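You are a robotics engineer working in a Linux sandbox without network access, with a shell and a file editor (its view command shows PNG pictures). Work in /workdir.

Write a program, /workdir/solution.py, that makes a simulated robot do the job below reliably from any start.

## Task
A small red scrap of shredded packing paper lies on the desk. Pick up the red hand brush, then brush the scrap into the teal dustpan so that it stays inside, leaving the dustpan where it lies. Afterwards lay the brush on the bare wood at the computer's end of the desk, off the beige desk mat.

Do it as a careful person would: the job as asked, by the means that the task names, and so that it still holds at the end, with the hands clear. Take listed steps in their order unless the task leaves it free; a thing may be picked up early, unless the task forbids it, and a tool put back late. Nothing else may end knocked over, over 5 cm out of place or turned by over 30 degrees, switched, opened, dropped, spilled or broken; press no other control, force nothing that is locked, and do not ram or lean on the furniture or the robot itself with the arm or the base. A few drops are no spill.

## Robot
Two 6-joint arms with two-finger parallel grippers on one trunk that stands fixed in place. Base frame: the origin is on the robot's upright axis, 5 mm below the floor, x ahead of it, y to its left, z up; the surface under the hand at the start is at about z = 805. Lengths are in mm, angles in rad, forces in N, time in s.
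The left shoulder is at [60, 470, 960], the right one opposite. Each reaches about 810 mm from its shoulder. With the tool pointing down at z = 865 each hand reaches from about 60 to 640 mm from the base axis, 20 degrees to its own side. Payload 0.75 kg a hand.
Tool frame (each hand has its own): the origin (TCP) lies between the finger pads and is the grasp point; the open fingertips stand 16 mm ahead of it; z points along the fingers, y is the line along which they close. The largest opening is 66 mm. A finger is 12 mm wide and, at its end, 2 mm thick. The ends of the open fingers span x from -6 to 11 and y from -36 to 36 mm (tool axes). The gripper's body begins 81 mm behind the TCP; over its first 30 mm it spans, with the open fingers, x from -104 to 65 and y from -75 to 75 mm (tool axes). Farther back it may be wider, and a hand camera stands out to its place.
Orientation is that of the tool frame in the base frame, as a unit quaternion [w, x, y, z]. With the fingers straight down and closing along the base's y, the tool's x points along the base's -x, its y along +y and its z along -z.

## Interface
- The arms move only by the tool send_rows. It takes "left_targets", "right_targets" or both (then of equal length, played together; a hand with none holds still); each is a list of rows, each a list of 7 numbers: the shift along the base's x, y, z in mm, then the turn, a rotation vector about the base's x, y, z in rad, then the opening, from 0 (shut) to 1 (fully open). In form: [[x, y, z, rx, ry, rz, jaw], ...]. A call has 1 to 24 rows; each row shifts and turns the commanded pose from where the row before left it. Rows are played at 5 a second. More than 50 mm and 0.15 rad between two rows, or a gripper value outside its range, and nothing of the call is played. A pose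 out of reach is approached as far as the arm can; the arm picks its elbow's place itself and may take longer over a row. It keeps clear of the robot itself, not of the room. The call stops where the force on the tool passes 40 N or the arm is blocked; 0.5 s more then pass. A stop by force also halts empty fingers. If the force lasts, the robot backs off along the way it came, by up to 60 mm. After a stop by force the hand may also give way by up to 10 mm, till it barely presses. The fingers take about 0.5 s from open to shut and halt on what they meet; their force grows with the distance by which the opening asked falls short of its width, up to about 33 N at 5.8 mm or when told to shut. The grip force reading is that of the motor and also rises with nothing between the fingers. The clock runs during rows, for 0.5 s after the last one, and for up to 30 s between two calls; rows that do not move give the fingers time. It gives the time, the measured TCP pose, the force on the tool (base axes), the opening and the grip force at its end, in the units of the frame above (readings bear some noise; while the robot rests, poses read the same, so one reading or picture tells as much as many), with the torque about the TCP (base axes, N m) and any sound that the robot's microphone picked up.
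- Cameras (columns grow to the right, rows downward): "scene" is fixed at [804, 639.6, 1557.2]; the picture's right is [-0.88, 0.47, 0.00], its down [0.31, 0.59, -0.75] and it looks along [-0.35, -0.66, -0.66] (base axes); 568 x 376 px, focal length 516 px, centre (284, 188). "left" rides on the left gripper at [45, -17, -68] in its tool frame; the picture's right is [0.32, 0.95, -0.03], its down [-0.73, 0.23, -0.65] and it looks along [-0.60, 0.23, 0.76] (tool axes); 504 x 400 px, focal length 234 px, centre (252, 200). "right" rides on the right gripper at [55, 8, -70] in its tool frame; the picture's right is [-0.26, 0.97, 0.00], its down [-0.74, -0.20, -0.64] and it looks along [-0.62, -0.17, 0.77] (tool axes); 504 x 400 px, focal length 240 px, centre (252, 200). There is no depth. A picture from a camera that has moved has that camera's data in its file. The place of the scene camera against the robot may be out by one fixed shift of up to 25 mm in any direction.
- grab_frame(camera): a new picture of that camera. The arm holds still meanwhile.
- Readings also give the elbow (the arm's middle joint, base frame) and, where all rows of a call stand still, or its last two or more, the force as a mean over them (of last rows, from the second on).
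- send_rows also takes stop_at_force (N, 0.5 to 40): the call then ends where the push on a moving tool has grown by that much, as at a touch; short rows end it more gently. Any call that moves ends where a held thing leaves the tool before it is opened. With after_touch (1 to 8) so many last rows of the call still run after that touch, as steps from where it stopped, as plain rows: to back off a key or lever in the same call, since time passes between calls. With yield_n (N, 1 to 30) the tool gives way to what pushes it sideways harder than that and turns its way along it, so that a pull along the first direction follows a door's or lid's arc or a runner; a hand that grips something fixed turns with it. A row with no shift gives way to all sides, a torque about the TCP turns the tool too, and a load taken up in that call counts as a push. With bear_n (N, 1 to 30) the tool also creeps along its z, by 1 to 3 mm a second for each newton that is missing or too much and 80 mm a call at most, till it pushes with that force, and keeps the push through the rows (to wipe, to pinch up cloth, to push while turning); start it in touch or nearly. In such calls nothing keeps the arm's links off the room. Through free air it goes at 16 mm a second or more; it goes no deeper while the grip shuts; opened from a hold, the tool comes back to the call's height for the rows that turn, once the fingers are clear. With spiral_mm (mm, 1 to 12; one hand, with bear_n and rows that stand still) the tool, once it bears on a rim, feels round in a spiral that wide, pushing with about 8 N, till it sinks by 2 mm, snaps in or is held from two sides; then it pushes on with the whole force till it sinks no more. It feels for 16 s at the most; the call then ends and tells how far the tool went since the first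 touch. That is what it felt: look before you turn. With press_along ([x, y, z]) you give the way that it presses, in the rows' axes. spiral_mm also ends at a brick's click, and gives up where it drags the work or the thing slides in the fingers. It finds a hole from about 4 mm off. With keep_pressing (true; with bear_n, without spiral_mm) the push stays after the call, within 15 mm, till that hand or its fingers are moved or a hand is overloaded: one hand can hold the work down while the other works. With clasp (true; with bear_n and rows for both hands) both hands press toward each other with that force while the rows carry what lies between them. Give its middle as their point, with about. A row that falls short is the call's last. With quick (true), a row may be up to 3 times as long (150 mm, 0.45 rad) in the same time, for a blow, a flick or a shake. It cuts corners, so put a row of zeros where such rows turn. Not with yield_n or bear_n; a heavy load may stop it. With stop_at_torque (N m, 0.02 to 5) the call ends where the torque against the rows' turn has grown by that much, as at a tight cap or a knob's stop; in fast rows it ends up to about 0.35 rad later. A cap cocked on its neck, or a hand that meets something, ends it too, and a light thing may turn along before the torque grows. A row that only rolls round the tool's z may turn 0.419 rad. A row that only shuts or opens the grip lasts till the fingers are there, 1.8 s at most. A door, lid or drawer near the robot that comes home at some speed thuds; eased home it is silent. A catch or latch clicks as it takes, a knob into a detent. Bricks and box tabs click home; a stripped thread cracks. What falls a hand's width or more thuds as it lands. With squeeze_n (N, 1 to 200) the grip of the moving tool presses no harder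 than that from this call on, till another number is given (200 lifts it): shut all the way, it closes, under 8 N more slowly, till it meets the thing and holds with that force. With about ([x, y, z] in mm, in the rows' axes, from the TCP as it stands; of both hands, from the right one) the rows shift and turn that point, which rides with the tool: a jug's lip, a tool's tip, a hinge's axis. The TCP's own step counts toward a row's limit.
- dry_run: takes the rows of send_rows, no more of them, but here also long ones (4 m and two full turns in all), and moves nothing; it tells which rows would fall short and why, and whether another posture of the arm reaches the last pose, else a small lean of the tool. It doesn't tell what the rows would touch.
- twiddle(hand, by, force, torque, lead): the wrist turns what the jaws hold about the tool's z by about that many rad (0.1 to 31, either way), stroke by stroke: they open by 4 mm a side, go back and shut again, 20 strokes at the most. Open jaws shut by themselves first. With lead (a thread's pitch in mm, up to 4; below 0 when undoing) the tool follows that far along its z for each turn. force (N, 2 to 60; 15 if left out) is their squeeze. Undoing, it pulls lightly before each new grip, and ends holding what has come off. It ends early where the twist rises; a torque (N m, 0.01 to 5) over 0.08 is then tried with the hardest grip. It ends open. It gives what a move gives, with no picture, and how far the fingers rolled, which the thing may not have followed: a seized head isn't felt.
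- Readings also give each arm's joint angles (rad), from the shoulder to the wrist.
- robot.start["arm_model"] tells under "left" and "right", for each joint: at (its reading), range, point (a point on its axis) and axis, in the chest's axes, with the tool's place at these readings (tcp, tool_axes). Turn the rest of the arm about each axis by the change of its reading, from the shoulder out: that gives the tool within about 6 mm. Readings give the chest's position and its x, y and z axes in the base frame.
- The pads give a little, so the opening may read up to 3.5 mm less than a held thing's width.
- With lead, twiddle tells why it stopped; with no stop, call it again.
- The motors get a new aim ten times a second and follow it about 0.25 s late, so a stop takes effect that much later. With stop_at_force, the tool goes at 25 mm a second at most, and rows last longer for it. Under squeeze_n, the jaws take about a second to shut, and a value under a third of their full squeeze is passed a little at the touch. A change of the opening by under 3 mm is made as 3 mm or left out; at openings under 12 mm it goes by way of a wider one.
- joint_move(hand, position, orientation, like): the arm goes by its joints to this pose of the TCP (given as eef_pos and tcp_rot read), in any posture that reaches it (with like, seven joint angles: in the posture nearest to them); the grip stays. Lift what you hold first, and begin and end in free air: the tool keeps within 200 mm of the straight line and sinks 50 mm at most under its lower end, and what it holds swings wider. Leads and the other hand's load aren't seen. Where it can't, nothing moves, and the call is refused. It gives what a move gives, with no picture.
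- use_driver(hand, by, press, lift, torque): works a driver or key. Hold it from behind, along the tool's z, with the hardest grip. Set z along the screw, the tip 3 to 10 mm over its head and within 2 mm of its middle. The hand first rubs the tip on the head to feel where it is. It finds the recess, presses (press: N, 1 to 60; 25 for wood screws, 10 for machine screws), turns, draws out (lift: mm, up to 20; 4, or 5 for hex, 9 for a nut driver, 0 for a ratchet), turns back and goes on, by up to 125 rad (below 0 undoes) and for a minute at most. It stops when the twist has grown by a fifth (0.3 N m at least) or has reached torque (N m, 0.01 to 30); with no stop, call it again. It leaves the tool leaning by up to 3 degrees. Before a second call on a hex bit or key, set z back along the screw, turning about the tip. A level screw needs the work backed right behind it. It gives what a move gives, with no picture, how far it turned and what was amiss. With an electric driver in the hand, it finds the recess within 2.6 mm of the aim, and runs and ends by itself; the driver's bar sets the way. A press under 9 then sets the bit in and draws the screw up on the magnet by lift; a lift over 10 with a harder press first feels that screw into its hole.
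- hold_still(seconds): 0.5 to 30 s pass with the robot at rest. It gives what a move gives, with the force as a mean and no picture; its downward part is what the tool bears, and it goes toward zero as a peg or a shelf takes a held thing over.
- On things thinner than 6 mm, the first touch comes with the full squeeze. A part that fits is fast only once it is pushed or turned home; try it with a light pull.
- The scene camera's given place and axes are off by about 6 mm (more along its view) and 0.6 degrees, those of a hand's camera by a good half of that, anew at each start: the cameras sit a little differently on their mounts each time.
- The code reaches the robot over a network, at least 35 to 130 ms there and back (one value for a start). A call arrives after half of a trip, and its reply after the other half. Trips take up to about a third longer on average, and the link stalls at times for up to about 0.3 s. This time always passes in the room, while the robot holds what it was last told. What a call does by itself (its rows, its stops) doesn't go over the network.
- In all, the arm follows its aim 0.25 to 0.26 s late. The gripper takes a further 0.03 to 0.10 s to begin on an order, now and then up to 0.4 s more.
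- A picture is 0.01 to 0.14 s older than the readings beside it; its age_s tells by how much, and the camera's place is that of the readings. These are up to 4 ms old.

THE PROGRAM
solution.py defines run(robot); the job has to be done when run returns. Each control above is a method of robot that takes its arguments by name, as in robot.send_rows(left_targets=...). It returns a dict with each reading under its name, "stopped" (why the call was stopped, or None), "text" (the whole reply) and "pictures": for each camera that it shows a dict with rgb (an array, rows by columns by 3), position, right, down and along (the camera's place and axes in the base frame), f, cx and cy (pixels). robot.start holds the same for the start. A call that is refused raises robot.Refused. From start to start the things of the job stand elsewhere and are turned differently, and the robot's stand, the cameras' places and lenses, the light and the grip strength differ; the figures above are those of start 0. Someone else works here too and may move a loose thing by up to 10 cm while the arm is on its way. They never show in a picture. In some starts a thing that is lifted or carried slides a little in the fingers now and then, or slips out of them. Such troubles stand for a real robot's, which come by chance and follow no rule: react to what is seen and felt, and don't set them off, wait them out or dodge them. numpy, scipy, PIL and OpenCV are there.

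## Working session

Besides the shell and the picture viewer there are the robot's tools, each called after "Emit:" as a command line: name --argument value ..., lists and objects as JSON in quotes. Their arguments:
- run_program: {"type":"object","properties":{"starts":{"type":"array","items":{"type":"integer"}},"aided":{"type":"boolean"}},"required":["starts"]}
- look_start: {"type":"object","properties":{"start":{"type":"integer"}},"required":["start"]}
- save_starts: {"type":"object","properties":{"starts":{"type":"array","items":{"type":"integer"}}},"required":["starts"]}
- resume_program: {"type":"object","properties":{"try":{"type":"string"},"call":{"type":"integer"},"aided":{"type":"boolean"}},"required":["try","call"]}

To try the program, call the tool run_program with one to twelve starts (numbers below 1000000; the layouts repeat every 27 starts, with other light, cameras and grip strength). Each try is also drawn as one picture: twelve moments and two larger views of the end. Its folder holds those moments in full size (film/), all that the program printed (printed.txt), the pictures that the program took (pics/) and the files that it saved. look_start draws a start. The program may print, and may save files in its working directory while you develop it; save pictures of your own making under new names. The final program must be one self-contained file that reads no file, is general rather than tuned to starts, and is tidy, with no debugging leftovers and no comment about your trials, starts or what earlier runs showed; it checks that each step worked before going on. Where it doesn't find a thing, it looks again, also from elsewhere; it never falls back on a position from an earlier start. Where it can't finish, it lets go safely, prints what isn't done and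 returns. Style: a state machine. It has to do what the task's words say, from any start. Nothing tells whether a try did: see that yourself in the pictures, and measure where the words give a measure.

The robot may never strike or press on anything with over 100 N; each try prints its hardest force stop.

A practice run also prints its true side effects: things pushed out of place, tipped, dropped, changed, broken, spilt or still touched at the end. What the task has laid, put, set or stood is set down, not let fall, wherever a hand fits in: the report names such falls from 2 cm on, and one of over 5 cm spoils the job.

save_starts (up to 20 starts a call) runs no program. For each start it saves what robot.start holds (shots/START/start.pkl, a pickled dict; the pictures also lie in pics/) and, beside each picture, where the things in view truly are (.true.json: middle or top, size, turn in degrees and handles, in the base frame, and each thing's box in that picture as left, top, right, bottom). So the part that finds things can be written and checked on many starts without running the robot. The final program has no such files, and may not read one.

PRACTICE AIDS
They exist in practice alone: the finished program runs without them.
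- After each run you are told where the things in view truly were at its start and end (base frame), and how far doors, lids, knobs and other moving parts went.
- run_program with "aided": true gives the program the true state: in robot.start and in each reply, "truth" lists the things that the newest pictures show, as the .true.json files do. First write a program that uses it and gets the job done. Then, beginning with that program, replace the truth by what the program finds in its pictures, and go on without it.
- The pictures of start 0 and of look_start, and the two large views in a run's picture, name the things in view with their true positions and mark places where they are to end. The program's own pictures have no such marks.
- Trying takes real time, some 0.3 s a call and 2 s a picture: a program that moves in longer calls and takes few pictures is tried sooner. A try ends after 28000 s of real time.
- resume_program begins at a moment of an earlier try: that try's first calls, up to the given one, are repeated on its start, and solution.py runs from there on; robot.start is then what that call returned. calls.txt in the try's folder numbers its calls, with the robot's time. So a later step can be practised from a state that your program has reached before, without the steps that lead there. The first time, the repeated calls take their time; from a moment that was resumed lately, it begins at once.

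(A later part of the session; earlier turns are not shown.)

```bash
cd /workdir; ls; ls src dev runs | head -150; wc -l src/*.py
```

```text
dev
pics
runs
shots
solution.py
src
start0
dev:
__pycache__
again.py
build.py
cal.py
crops.pkl
crops.py
data
data.py
e1.py
e10.py
e11.py
e12.py
e13.py
e14.py
e15.py
e16.py
e17.py
e18.py
e2.py
e3.py
e4.py
e5.py
e6.py
e7.py
e8.py
e9.py
ex.py
hook.py
kin.py
lag.py
lay.py
log.sh
m.png
m1.png
m2.png
mont.py
paths.py
pics.py
pm.py
rect.py
res.py
rig.py
rl.py
shape.py
spy.py
sub.py
sweep.py
truth.py
tw.py
vlib.py
wlib.py
xlib.py
ylib.py
zlib_.py

runs:
003_start1
004_start0
005_start0
005_start1
006_start0
007_start0
008_start0
009_start0
010_start0
011_start0
011_start16
011_start25
011_start3
012_start16
013_start16
014_start16
015_start16
016_start0
017_start7
018_start0
019_start0
019_start16
020_start16
021_start16
021_start25
022_start1
022_start15
023_start0
023_start1
023_start11
023_start16
023_start2
023_start8
024_start8
025_start8
026_start8
027_start16
028_start16
029_start16
030_start16
031_start56
031_start58
031_start59
031_start60
031_start65
031_start66
031_start70
031_start78
032_start56
032_start67
032_start70
032_start78
033_start56
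034_start70
035_start78
036_start70
037_start78
038_start70
039_start40
039_start43
039_start46
039_start51
040_start19
040_start46
041_start100
041_start19
041_start46
041_start73
042_start100
042_start127
042_start154
042_start181
042_start19
042_start208
042_start46
042_start73

src:
00_head.py
10_arm.py
20_view.py
30_world.py
40_plan.py
50_job.py
   88 src/00_head.py
   90 src/10_arm.py
  159 src/20_view.py
  311 src/30_world.py
  296 src/40_plan.py
  436 src/50_job.py
 1380 total
```

```bash
cd /workdir; cat src/00_head.py src/10_arm.py src/20_view.py
```

```text
"""Brush a scrap of paper into a dustpan, then lay the brush on the bare wood.

The left hand works the brush and the right hand carries the camera that watches it.
Held by the end of its handle, the brush hinges between the finger pads, so its front
bristles stay on the desk under their own weight. Every picture of the dustpan and the
brush also refines the calibration of the arms and cameras. Lengths are in mm; angles
are in rad, except for those of the brush and of the plans, which are in degrees.
"""
import heapq
from dataclasses import dataclass

import cv2
import numpy as np
from scipy import ndimage
from scipy.spatial.transform import Rotation


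class Trouble(Exception):
    """A step did not work."""


# ---------------------------------------------------------------- geometry

DOWN = np.diag([-1.0, 1.0, -1.0])


def frame(rotation, position):
    out = np.tile(np.eye(4), (*np.shape(rotation)[:-2], 1, 1))
    out[..., :3, :3], out[..., :3, 3] = rotation, position
    return out


def nudge(step):
    """The frame of a shift and a rotation vector."""
    return frame(cv2.Rodrigues(np.array(step[3:], float))[0], step[:3])


def turn_of(rotation):
    return Rotation.from_matrix(rotation).as_rotvec()


def difference(goal, start):
    """The shift and turn, in base axes, that lead from one frame to another."""
    return np.r_[goal[:3, 3] - start[:3, 3], turn_of(goal[:3, :3] @ start[:3, :3].T)]


def advance(start, step):
    return frame(nudge(step)[:3, :3] @ start[:3, :3], start[:3, 3] + step[:3])


def raised(pose, height):
    return frame(pose[:3, :3], pose[:3, 3] + [0, 0, height])


def apply(pose, points):
    return np.asarray(points) @ np.swapaxes(pose[..., :3, :3], -1, -2) + (pose[:3, 3] if pose.ndim == 2 else pose[:, None, :3, 3])


def spin(degrees, axis, toward):
    """Rotations that turn one axis toward another."""
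    out = np.tile(np.eye(3), (*np.shape(degrees), 1, 1))
    cosine, sine = np.cos(np.radians(degrees)), np.sin(np.radians(degrees))
    out[..., axis, axis] = out[..., toward, toward] = cosine
    out[..., toward, axis], out[..., axis, toward] = sine, -sine
    return out


def attitude(heading, pitch=0.0, lean=0.0):
    """Rotations by a heading, then a lean about that heading, then a nose-down pitch."""
    return spin(heading, 0, 1) @ spin(lean, 1, 2) @ spin(pitch, 2, 0)


def direction(degrees):
    return np.stack([np.cos(np.radians(degrees)), np.sin(np.radians(degrees))], -1)


def bearing(vector):
    return np.degrees(np.arctan2(vector[1], vector[0]))


def wrap(degrees):
    return (degrees + 180) % 360 - 180


def length(vectors):
    return np.linalg.norm(vectors, axis=-1)


# ---------------------------------------------------------------- arms

class Arm:
    """One arm's kinematics and its motion, with an allowance for the joints' friction."""

    JOINTS = [0, 1, 3, 4, 5, 6]
    PLAY = np.array([0.003, 0.021, 0.009, 0.006, 0.007, 0.003])
    WRIST = 200.0

    def __init__(self, robot, hand):
        self.robot, self.hand = robot, hand
        model = robot.start["arm_model"][hand]
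        chest = np.array(robot.start["chest position"])
        self.zero = np.array(model["at"])[self.JOINTS]
        self.limits = np.array(model["range"])[self.JOINTS]
        self.points = np.array(model["point"])[self.JOINTS] + chest
        axes = np.array(model["axis"])[self.JOINTS]
        self.axes = axes / length(axes)[:, None]
        tool_axes = Rotation.from_matrix(np.array(model["tool_axes"]).T).as_matrix()
        self.tool = frame(tool_axes, model["tcp"] + chest)
        self.shoulder = self.points[1]
        self.bias = np.zeros(6)
        self.trend = np.zeros(6)
        self.jaw = 1.0
        self.read(robot.start)
        self.command = self.home = self.measured
        self.aim = self.joints

    def read(self, reply):
        w, x, y, z = reply[self.hand + "_tcp_rot"]
        rotation = Rotation.from_quat([x, y, z, w]).as_matrix()
        self.measured = frame(rotation, reply[self.hand + "_eef_pos"])
        angles = np.array(reply[self.hand + "_joint angles"])[self.JOINTS]
        self.joints = self.inverse(self.measured, angles)[0]
        self.width = reply[self.hand + "_grip_width"]

    def links(self, joints):
        poses = [np.eye(4)]
        for axis, point, angle in zip(self.axes, self.points, joints - self.zero):
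            rotation = cv2.Rodrigues(axis * angle)[0]
            poses.append(poses[-1] @ frame(rotation, point - rotation @ point))
        return poses

    def forward(self, joints):
        return self.links(joints)[-1] @ self.tool

    def inverse(self, goal, joints):
        """The joint angles near the given ones that reach a pose, and the remaining error."""
        weight = np.repeat([1.0, self.WRIST], 3)
        for _ in range(60):
            links = self.links(joints)
            pose = links[-1] @ self.tool
            error = difference(goal, pose) * weight
            if length(error) < 0.01:
                break
            axes = np.array([link[:3, :3] @ axis for link, axis in zip(links, self.axes)])
            points = np.array([apply(link, point) for link, point in zip(links, self.points)])
            slope = np.hstack([np.cross(axes, pose[:3, 3] - points), axes]) * weight
            step = np.linalg.solve(slope @ slope.T + 4 * np.eye(6), slope @ error)
            joints = np.clip(joints + step / max(1, np.abs(step).max() / 0.3), *self.limits.T)
        return joints, length(error)

    def send(self, rows, quick=False):
        for first in range(0, len(rows), 24):
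            batch = [[*map(float, row), self.jaw] for row in rows[first:first + 24]]
            reply = self.robot.send_rows(**{self.hand + "_targets": batch}, quick=quick)
            self.read(reply)
            trouble = reply["stopped"] or next((key for key in reply if "out of reach" in key), None)
            if trouble:
                self.command, self.aim = self.measured, self.joints
                raise Trouble(trouble)

    def follow(self, path, quick=False):
        """Run through joint angles, and learn from where the joints come to rest."""
        rows = []
        for joints in path:
            self.trend = np.clip(self.trend + (joints - self.aim) / 0.001, -1, 1)
            command = self.forward(joints + self.bias + self.PLAY * self.trend)
            step = difference(command, self.command)
            parts = int(max(length(step[:3]) / 49, length(step[3:]) / 0.149) / (3 if quick else 1)) + 1
            rows += [step / parts] * parts
            self.command, self.aim = command, joints
        self.send(rows, quick)
        self.bias -= 0.5 * np.clip(self.joints - self.aim, -0.04, 0.04)

    def set_jaw(self, opening):
        self.jaw = float(opening)
        self.send(np.zeros((3, 6)))


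# ---------------------------------------------------------------- pictures

def loft(sections, chamfer):
    """The corners of a convex part, from its sections (x, half width, bottom, top)."""
    flat = 1 - chamfer
    ring = {(a * y, b * z) for y, z in ((1, flat), (flat, 1)) for a in (-1, 1) for b in (-1, 1)}
    return np.array([[x, y * half, (low + high + z * (high - low)) / 2]
                     for x, half, low, high in sections for y, z in sorted(ring)], float)


# The dustpan's origin is the middle of its lip, and x leads into it.
# The brush's origin, its tip, is the front edge of its bristles, and x leads ahead.
SHAPES = {
    "pan": [("teal", loft([(3, 122, 0, 2), (161, 122, 0, 47), (215, 122, 0, 48)], 0)),
            ("teal", loft([(206, 12, 32, 52), (333, 10, 44, 62), (341, 3, 52, 54)], 0.55)),
            ("dark", loft([(0, 121, 1, 1.5), (45, 121, 6, 7)], 0))],
    "brush": [("red", loft([(2, 13, 46, 59), (-35, 17, 45, 60), (-156, 17.5, 46, 58)], 0.3)),
              ("red", loft([(-133, 11.5, 48, 68), (-265, 10, 55, 78), (-278, 5, 63, 71)], 0.5))],
}
TUFTS = [("straw", loft([(6, 22, 0, 48), (-156, 22, 0, 48)], 0))]


class View:
    """A picture of a hand's camera, split into the colours that matter."""

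    def __init__(self, hand, picture, arms):
        self.hand = hand
        self.joints = {name: arm.joints for name, arm in arms.items()}
        axes = np.array([picture["right"], picture["down"], picture["along"]]).T
        self.mount = np.linalg.inv(arms[hand].measured) @ frame(Rotation.from_matrix(axes).as_matrix(), picture["position"])
        self.focal = picture["f"]
        self.centre = np.array([picture["cx"], picture["cy"]]) - 0.5
        rgb = cv2.GaussianBlur(np.asarray(picture["rgb"], np.float32), (0, 0), 0.7)
        value = rgb.max(2)
        grey = (value < 0.45 * np.percentile(value, 85)) & (np.ptp(rgb, axis=2) < 0.25 * value)
        if grey.sum() > 2000:
            cast = rgb[grey].mean(0)
            rgb *= cast.mean() / cast
        self.rgb = rgb
        self.white = np.percentile(rgb.max(2), 85)
        logs = np.log(rgb + 8)
        self.red, self.yellow = logs[..., 0] - logs[..., 1], logs[..., 1] - logs[..., 2]
        self.masks = {
            "teal": (self.red < -0.16) & (self.yellow > -0.1 + 0.2 * self.red),
            "red": self.red - 0.5 * np.maximum(self.yellow, 0) > 0.36,
            "dark": (rgb.max(2) < 0.52 * self.white) & (np.abs(self.red) < 0.16),
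        }
        self.outlines = {colour: self.outline(mask) for colour, mask in self.masks.items()}

    def project(self, points):
        """The pixels of points in the camera's frame."""
        return self.centre + self.focal * points[..., :2] / np.maximum(points[..., 2:], 10)

    def on_plane(self, camera, pixels, height):
        """Where the rays through pixels meet a level plane."""
        flat = (np.asarray(pixels, float) - self.centre) / self.focal
        rays = flat @ camera[:3, :2].T + camera[:3, 2]
        return camera[:2, 3] + rays[..., :2] * (height - camera[2, 3]) / np.minimum(rays[..., 2:], -0.05)

    @staticmethod
    def sample(image, pixels):
        pixels = pixels.astype(np.float32)
        return cv2.remap(image.astype(np.float32), pixels[..., 0], pixels[..., 1], cv2.INTER_LINEAR)

    def outline(self, mask):
        """Points and outward normals where a mask borders on something bright."""
        contours = cv2.findContours(mask.astype(np.uint8), cv2.RETR_LIST, cv2.CHAIN_APPROX_NONE)[0]
        kept = [contour[::2, 0] for contour in contours if len(contour) > 50]
        if not kept:
            return np.zeros((0, 2)), np.zeros((0, 2))
        points = np.vstack(kept)
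        slope = np.stack(np.gradient(cv2.GaussianBlur(mask.astype(np.float32), (0, 0), 1.5))[::-1], -1)
        normals = -slope[points[:, 1], points[:, 0]]
        normals /= length(normals)[:, None] + 1e-6
        offsets = np.linspace(-2, 3, 11)
        profile = self.sample(self.rgb, points[:, None] + offsets[:, None] * normals[:, None])
        inner, outer = profile[:, :1], profile[:, -1:]
        contrast = ((outer - inner) ** 2).sum(2)
        share = np.clip(((profile - inner) * (outer - inner)).sum(2) / (contrast + 1), 0, 1)
        points = points + normals * (3.25 - 0.5 * share.sum(1))[:, None]
        clear = (outer.max((1, 2)) > 0.52 * self.white) & (contrast[:, 0] > (0.2 * self.white) ** 2)
        return points[clear], normals[clear]

    def silhouette(self, shape, pose):
        image = np.zeros(self.red.shape, np.uint8)
        for _, corners in shape:
            cv2.fillConvexPoly(image, cv2.convexHull(self.project(apply(pose, corners)).round().astype(np.int32)), 1)
        return image

    def hide(self, shape, pose, colours):
        """Forget the outlines of these colours where a shape stands before them."""
        zone = cv2.dilate(self.silhouette(shape, pose), np.ones((15, 15), np.uint8))
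        for colour in colours:
            points, normals = self.outlines[colour]
            kept = self.sample(zone, points[None])[0] == 0 if len(points) else []
            self.outlines[colour] = points[kept], normals[kept]

    def match(self, shape, colour, pose):
        """Pair each outline point with the nearest edge of a shape that faces the same way.

        Gives the distances to those edges, their parts across the edges, and how those
        parts change with a step of the shape.
        """
        points, normals = self.outlines[colour]
        hulls = [corners[cv2.convexHull(self.project(apply(pose, corners)).astype(np.float32),
                                        returnPoints=False)[:, 0]]
                 for part_colour, corners in shape if part_colour == colour]
        starts = apply(pose, np.vstack(hulls))
        ends = apply(pose, np.vstack([np.roll(hull, -1, 0) for hull in hulls]))
        edges = self.project(ends) - self.project(starts)
        outward = edges[:, ::-1] * [1, -1] / (length(edges)[:, None] + 1e-6)
        offset = points[:, None] - self.project(starts)
        along = np.clip((offset * edges).sum(2) / (length(edges) ** 2 + 1e-6), 0, 1)
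        distance = length(offset - along[..., None] * edges) + 1e3 * (normals @ outward.T < 0.8)
        each, nearest = np.arange(len(points)), distance.argmin(1)
        starts, ends, outward = starts[nearest], ends[nearest], outward[nearest]
        share = along[each, nearest, None]
        share = share * starts[:, 2:] / (share * starts[:, 2:] + (1 - share) * ends[:, 2:])
        spots = starts + share * (ends - starts)
        depth = np.maximum(spots[:, 2:], 10)
        pull = (np.c_[outward, -(outward * spots[:, :2] / depth).sum(1)] * self.focal / depth) @ pose[:3, :3]
        slope = np.c_[pull, np.cross(apply(np.linalg.inv(pose), spots), pull)]
        return distance[each, nearest], (offset[each, nearest] * outward).sum(1), slope

    def fit(self, shape, pose, spread):
        """Fit a shape to the outlines, from a pose in the camera's frame with that covariance."""
        step, stiffness = np.zeros(6), np.linalg.inv(spread)
        colour = shape[0][0]
        for gate in (45, 35, 25, 18, 12, 8, 6, 4, 3, 3):
            information, force = np.zeros((6, 6)), -stiffness @ step
            for each in {part[0] for part in shape} if gate <= 6 else [colour]:
                distance, error, slope = self.match(shape, each, pose @ nudge(step))
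                weight = np.maximum(1 - (distance / gate) ** 2, 0) ** 2 / max(2.0, gate / 3) ** 2
                information += slope.T * weight @ slope
                force += slope.T * weight @ error
            step = step + np.linalg.solve(information + stiffness, force)
        pose = pose @ nudge(step)
        hits = (self.match(shape, colour, pose)[0] < 2).sum()
        zone = cv2.dilate(self.silhouette(shape, pose), np.ones((25, 25), np.uint8))
        nearby = self.sample(zone, self.outlines[colour][0][None]).sum() if hits else 1
        hull = cv2.convexHull(self.project(apply(pose, np.vstack([part[1] for part in shape]))).astype(np.float32))
        return Fit(step, information, hits, hits / max(nearby, 1), 2.2 * hits / cv2.arcLength(hull, True),
                   np.sqrt(step @ stiffness @ step))


@dataclass
class Fit:
    step: np.ndarray
    information: np.ndarray
    hits: int           # outline points that lie on the shape
    agreement: float    # their share of the outline points round about
    coverage: float     # the share of the shape's outline that they cover
    surprise: float     # the step, in standard deviations

    @property
    def good(self):
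        return self.hits >= 30 and self.agreement > 0.6 and self.surprise < 7
```

```bash
cd /workdir; cat src/30_world.py
```

```text
# ---------------------------------------------------------------- what is known

def pan_floor(local):
    """The height of the dustpan's ramp and floor at points of its own frame."""
    depth, across = local[..., 0], local[..., 1]
    return np.where(depth < 45, depth * 0.17, 5.0) * ((depth > 0) & (depth < 215) & (np.abs(across) < 122))


def crosses_lip(before, after):
    return (before[..., 0] < 10) & (after[..., 0] > 10) & (np.abs(after[..., 1]) < 122)


def pan_room(local, height):
    """How far points are from the dustpan's walls and handle. Height above them counts double."""
    depth, across, height = (np.asarray(part, np.float32) for part in (local[..., 0], np.abs(local[..., 1]), height))
    room = np.inf
    for first, last, inner, outer, top in ((0, 215, 119, 123, np.clip(0.29 * depth + 1, 2, 48)),
                                           (196, 215, 0, 123, 48), (206, 342, 0, 12, 62)):
        beside = np.sqrt((depth - np.clip(depth, first, last)) ** 2 + (across - np.clip(across, inner, outer)) ** 2)
        room = np.minimum(room, np.maximum(beside, 2 * (height - top)))
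    return room


@dataclass
class Edge:
    """A straight border of the bare wood."""

    inward: np.ndarray
    offset: float

    def room(self, points):
        return points[..., :2] @ self.inward - self.offset


@dataclass
class Scrap:
    place: np.ndarray
    half: np.ndarray    # from its middle to one end
    rim: float = 2.5
    contrast: float = 0.0

    @property
    def plain(self):
        """Whether it was seen whole and beyond doubt."""
        return length(self.half) > 9 and self.contrast > 0.23

    def extent(self, way):
        return np.abs(way @ self.half) + self.rim


class World:
    """A Kalman filter over the errors of arms and cameras and the places of things."""

    SPREADS = {
        "left": [0.02, 0.012, 0.012, 0.04, 0.04, 0.03], "left camera": [3.5] * 3 + [0.006] * 3,
        "right": [0.02, 0.012, 0.012, 0.04, 0.04, 0.03], "right camera": [3.5] * 3 + [0.006] * 3,
        "shake": [0.7] * 3 + [0.002] * 3,       # of a single picture
        "desk": [12],                           # height
        "pan": [30, 30, 10],                    # x, y, heading
        "brush": [30, 30, 10, 1.5],             # x, y, heading, height over the desk
        "grip": [4, 1.5, 3, 1.0, 2.0],          # the TCP in the brush's frame, its skew and lean
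        "rise": [3],                            # of the held brush's tip over the desk
    }
    WOOD_WIDTH = 435    # from the mat to the end of the desk
    OVERHANG = 35       # of the shelf, over the foot of what stands at the back

    def __init__(self, arms):
        self.arms = arms
        ends = np.cumsum([len(spread) for spread in self.SPREADS.values()])
        self.index = {name: slice(end - len(spread), end) for (name, spread), end in zip(self.SPREADS.items(), ends)}
        self.state, self.covariance = np.zeros(ends[-1]), np.zeros((ends[-1], ends[-1]))
        for name in self.SPREADS:
            self.reset(name, 0)
        self.reset("desk", 802)
        self.known = set()
        self.held = False
        self.front = self.mat = self.back = self.flank = self.shelf = self.end = None

    def __getitem__(self, name):
        return self.state[self.index[name]]

    def reset(self, name, value):
        block = self.index[name]
        self.state[block] = value
        self.covariance[block] = self.covariance[:, block] = 0
        self.loosen(name, self.SPREADS[name])

    def loosen(self, name, spread):
        self.covariance[self.index[name], self.index[name]] += np.diag(np.square(spread))

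    @property
    def desk(self):
        return self["desk"][0]

    def tool(self, hand, joints):
        return self.arms[hand].forward(joints + self[hand])

    def camera(self, view):
        tool = self.tool(view.hand, view.joints[view.hand])
        return tool @ view.mount @ nudge(self[view.hand + " camera"] + self["shake"])

    def in_pan(self, points):
        x, y, heading = self["pan"]
        (cosine, sine), ahead, left = direction(heading), points[..., 0] - x, points[..., 1] - y
        return np.stack([cosine * ahead + sine * left, cosine * left - sine * ahead], -1)

    def from_pan(self, local):
        x, y, heading = self["pan"]
        return np.asarray(local) @ direction([heading, heading + 90]) + [x, y]

    def lip(self):
        return self.from_pan([[0, -122], [0, 122]])

    def wood_room(self, points):
        return np.min([edge.room(points) for edge in (self.front, self.mat, self.back, self.end)], 0)

    def box_room(self, points):
        """How far points are from the box at the back, beside which the wood goes on for a way."""
        before, beside = self.back.room(points), self.flank.room(points)
        room = np.where(np.minimum(before, beside) > 0, np.hypot(before, beside), np.maximum(before, beside))
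        return np.minimum(room, before + 70)

    def floor(self, points):
        return np.maximum(pan_floor(self.in_pan(points)), 3.0 * (self.mat.room(points) < 0))

    def plate_room(self, points):
        """How far points, given with their heights over the desk, are from the plate that carries the arms."""
        return np.maximum(points[..., 0] - 180, points[..., 2] + self.desk - 836)

    def skew(self):
        return attitude(self["grip"][3], 0, self["grip"][4])

    def held_brush(self, joints):
        """The pose of the brush that hinges in the left hand with its tip on the desk."""
        tool = self.tool("left", joints)
        axes, lever = tool[:3, :3] @ DOWN, self.skew() @ self["grip"][:3]
        up = axes[2]
        cosine, sine = up[0] * lever[0] + up[2] * lever[2], up[0] * lever[2] - up[2] * lever[0]
        height = tool[2, 3] - self.desk - self["rise"][0] - up[1] * lever[1]
        swing = np.arctan2(sine, cosine) - np.arccos(np.clip(height / np.hypot(sine, cosine), -1, 1))
        rotation = axes @ attitude(0, np.degrees(swing)) @ self.skew()
        return frame(rotation, tool[:3, 3] - rotation @ self["grip"][:3])

    def pose(self, thing, view=None):
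        if thing == "brush" and self.held:
            return self.held_brush(view.joints["left"] if view else self.arms["left"].joints)
        x, y, heading, *height = self[thing]
        return frame(attitude(heading), [x, y, self.desk + sum(height)])

    def relative(self, thing, view):
        return np.linalg.inv(self.camera(view)) @ self.pose(thing, view)

    def measure(self, thing, view):
        """Fit a thing near its expected place. Gives the fit and the estimate that would follow."""
        pose = self.relative(thing, view)
        back = np.linalg.inv(pose)
        slope = np.zeros((6, len(self.state)))
        for k in range(len(self.state)):
            self.state[k] += 1e-4
            slope[:, k] = difference(back @ self.relative(thing, view), np.eye(4)) / 1e-4
            self.state[k] -= 1e-4
        wobble = [0.5, 0.5, 0.5, 0.02, 0.006, 0.004] if thing == "brush" else [0.5] * 3 + [0.002] * 3
        spread = slope @ self.covariance @ slope.T + np.diag(np.square(wobble))
        fit = view.fit(SHAPES[thing], pose, spread)
        gain = self.covariance @ slope.T @ np.linalg.inv(spread)
        learnt = spread - np.linalg.inv(np.linalg.inv(spread) + fit.information)
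        return fit, (self.state + gain @ fit.step, self.covariance - gain @ learnt @ gain.T)

    def guesses(self, thing, view):
        """Places on the desk at which a thing would best cover the patches of its colour."""
        shape, camera = SHAPES[thing], self.camera(view)
        mask, back = view.masks[shape[0][0]], np.linalg.inv(camera)
        worth = np.where(mask, 1.0, np.where(view.masks["dark"], -0.05, -0.7)).astype(np.float32)
        middle = np.vstack([part[1] for part in shape[:2]]).mean(0) * [0.6 if thing == "pan" else 0.8, 0, 0.8]
        _, _, stats, centres = cv2.connectedComponentsWithStats(mask.astype(np.uint8))
        places = view.on_plane(camera, centres, self.desk + middle[2])
        patches = [k for k in np.argsort(-stats[:, 4]) if k and stats[k, 4] > 200 and 200 < length(places[k]) < 850]
        ranked = []
        for k in patches[:2]:
            for heading in range(-180, 180, 15):
                rotation, tries = attitude(heading), []
                for shift in [(x, y, 0) for x in (-70, -35, 0, 35, 70) for y in ((-50, 0, 50) if thing == "pan" else (0,))]:
                    x, y = places[k] - (rotation @ (middle + shift))[:2]
                    cover = view.silhouette(shape, back @ frame(rotation, [x, y, self.desk]))
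                    tries.append((float(np.vdot(worth, cover)), x, y, heading))
                ranked.append(max(tries))
        return [guess[1:] for guess in sorted(ranked, reverse=True)[:6] if guess[0] > 0]

    def search(self, thing, view):
        """Look for a thing all over a picture. Gives the best sure fit, if any, and its estimate."""
        before, block, found = (self.state, self.covariance), self.index[thing], []
        last, guesses = self[thing][:3], self.guesses(thing, view)
        if guesses and thing in self.known:
            guesses += [last + [*70 * direction(way), 0] for way in range(0, 360, 60)] + [last]
        for guess in guesses:
            self.state, self.covariance = before[0].copy(), before[1].copy()
            self.reset(thing, guess if thing == "pan" else [*guess, 1.5])
            self[thing][:3] = self.measure(thing, view)[1][0][block][:3]
            fit, after = self.measure(thing, view)
            move = after[0][block][:3] - last
            near = thing in self.known and length(move[:2]) < 130 and abs(wrap(move[2])) < 35
            pinned = fit.hits >= 55 and np.diag(after[1])[block].max() < 5 ** 2
            if fit.good and fit.agreement > 0.85 and (fit.coverage > 0.4 or near and pinned):
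                found.append((fit, after))
        self.state, self.covariance = before
        return max(found, key=lambda entry: entry[0].hits, default=(None, None))

    def learn(self, view):
        """Take in a picture. Gives the things that it shows."""
        self.reset("shake", 0)
        for hand in self.arms:
            self.loosen(hand, [0.0005] * 6)
        if self.held:
            self.reset("rise", self.floor(self.pose("brush", view)[:2, 3]))
            self.loosen("grip", [0.7, 0.1, 0.4, 0.1, 0.3])
        seen = set()
        for thing in ("brush", "pan"):
            if thing == "pan" and "brush" in self.known:
                view.hide(SHAPES["brush"] + TUFTS, self.relative("brush", view), ("teal", "dark"))
            fit, after = self.measure(thing, view) if thing in self.known else (None, None)
            good = fit is not None and fit.good
            if not (good and fit.agreement > 0.9 and fit.surprise < 4.5 or thing == "brush" and self.held):
                rival, elsewhere = self.search(thing, view)
                if rival and (not good or rival.hits > 1.1 * fit.hits or rival.surprise < fit.surprise - 3):
                    good, after = True, elsewhere
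            if good:
                self.state, self.covariance = after
                seen.add(thing)
        self.known |= seen
        return seen

    def wood_seen(self, view, places):
        """How much like bare wood places of the desk look in a picture, and which of them it shows."""
        back = np.linalg.inv(self.camera(view))
        hidden = np.any([*view.masks.values(), view.silhouette(SHAPES["pan"], self.relative("pan", view))], 0)

        def at(image, points):
            spots = apply(back, np.concatenate([points, np.full(points.shape[:-1] + (1,), self.desk)], -1))
            return view.sample(image, view.project(spots)) * (spots[..., 2] > 50)

        ring = self.from_pan(direction(np.arange(0, 360, 2.0)) * [[[150]], [[170]], [[190]]] + [105, 0])
        warmth, hue = view.red + view.yellow, view.red - view.yellow
        usable = (at(~hidden, ring) > 0.99) & (at(warmth, ring) > 0.2)
        if usable.sum() < 20:
            return np.zeros((2, *places.shape[:-1]))
        wood = np.clip((warmth / np.median(at(warmth, ring)[usable]) - 0.55) / 0.25, 0, 1)
        wood *= np.clip(2 - np.abs(hue - np.median(at(hue, ring)[usable])) / 0.07, 0, 1)
        return at(wood * ~hidden, places), at(~hidden, places) + 0.15 * at(view.masks["dark"], places)

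    def map_desk(self, views):
        """Find the desk's front edge, the mat's edge and the foot of what stands at the back."""
        self.reset("shake", 0)
        middle, ticks = self.from_pan([105, 0]), np.arange(-450, 451, 2.0)
        places = middle + np.stack(np.meshgrid(ticks, ticks), -1)
        wood, shown = np.sum([self.wood_seen(view, places) for view in views], 0)
        wood = np.where(shown > 0.1, np.minimum(1.5 * wood / np.maximum(shown, 0.1), 1), np.nan)

        def best_edge(heading, nearest, farthest, span):
            inward, along = direction([heading, heading + 90])
            offsets = np.arange(-farthest - 8, -nearest + 8, 1.0)
            points = offsets[:, None, None] * inward + np.arange(*span, 3.0)[:, None] * along
            strip = ndimage.correlate1d(View.sample(wood, (points + 450) / 2), np.ones(7) / 7, axis=0)
            support = 3 * np.nansum(strip[8:] - strip[:-8], 1)
            return support.max(), Edge(inward, middle @ inward + offsets[4 + support.argmax()])

        corners = [(best_edge(heading, 100, 420, (-120, 330)), best_edge(heading - 90, 120, 420, (-250, 250)))
                   for heading in np.arange(-15, 15.1, 0.5)]
        front, mat = max(corners, key=lambda corner: corner[0][0] + corner[1][0])
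        ahead = bearing(front[1].inward)
        back = max((best_edge(ahead + 180 + skew, 100, 400, (-170, 70)) for skew in range(-12, 13)),
                   key=lambda edge: edge[0])
        if front[0] < 90 or mat[0] < 70 or back[0] < 40:
            return False
        self.front, self.mat, self.back = front[1], mat[1], back[1]
        foot = np.linalg.solve([self.mat.inward, self.back.inward], [self.mat.offset + 200, self.back.offset])
        self.shelf = Edge(-self.front.inward, -foot @ self.front.inward + self.OVERHANG)
        self.end = Edge(-self.mat.inward, -self.mat.offset - self.WOOD_WIDTH)
        support, flank = best_edge(bearing(self.back.inward) + 90, -130, 100, self.back.room(middle) + [8, 40])
        self.flank = flank if support > 15 else Edge(flank.inward, 1000)
        return True

    def scraps(self, view):
        """The specks of a picture that are redder than all around them, have a scrap's shape and lie on the desk."""
        camera = self.camera(view)
        redness = cv2.GaussianBlur(view.red - 0.5 * np.maximum(view.yellow, 0), (0, 0), 0.9)
        dark_red = redness - 0.3 * cv2.GaussianBlur(np.log(view.rgb[..., 1] + 8), (0, 0), 0.9)
        excess = cv2.morphologyEx(dark_red, cv2.MORPH_TOPHAT, cv2.getStructuringElement(cv2.MORPH_ELLIPSE, (13, 13)))
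        labels, _ = ndimage.label(excess > 0.11, np.ones((3, 3)))
        barred = cv2.dilate(view.silhouette(SHAPES["brush"], self.relative("brush", view)), np.ones((5, 5), np.uint8))
        barred = np.pad(barred[4:-4, 4:-4], 4, constant_values=1)
        found = []
        for label in np.flatnonzero(np.bincount(labels.ravel()) >= 14)[1:]:
            speck = labels == label
            pixels = np.argwhere(speck & (excess > 0.35 * excess[speck].max()))[:, ::-1]
            height = self.desk + 2 + self.floor(view.on_plane(camera, pixels.mean(0), self.desk + 3))
            points = view.on_plane(camera, pixels, height)
            place = points.mean(0)
            on_desk = min(self.front.room(place) - 4, self.box_room(place) + 3, self.mat.room(place) + 120,
                          self.end.room(place) + 10) > 0
            if not on_desk or len(pixels) < 8 or barred[speck].mean() > 0.15:
                continue
            variances, axes = np.linalg.eigh(np.cov(points.T))
            width, size = np.sqrt(12 * np.abs(variances))
            distance = cv2.distanceTransform((~speck).astype(np.uint8), cv2.DIST_L2, 3)
            ring = (distance > 2) & (distance < 5)
            stand_out = np.mean([image[speck].max() - np.percentile(image[ring], 90) for image in (redness, dark_red)])
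            contrast = stand_out / (0.8 - min(np.median(redness[ring]), 0.1))
            if max(14, 1.6 * width) < size < 36 and contrast > 0.2:
                found.append(Scrap(place, axes[:, 1] * size / 2, contrast=contrast))
        return found
```

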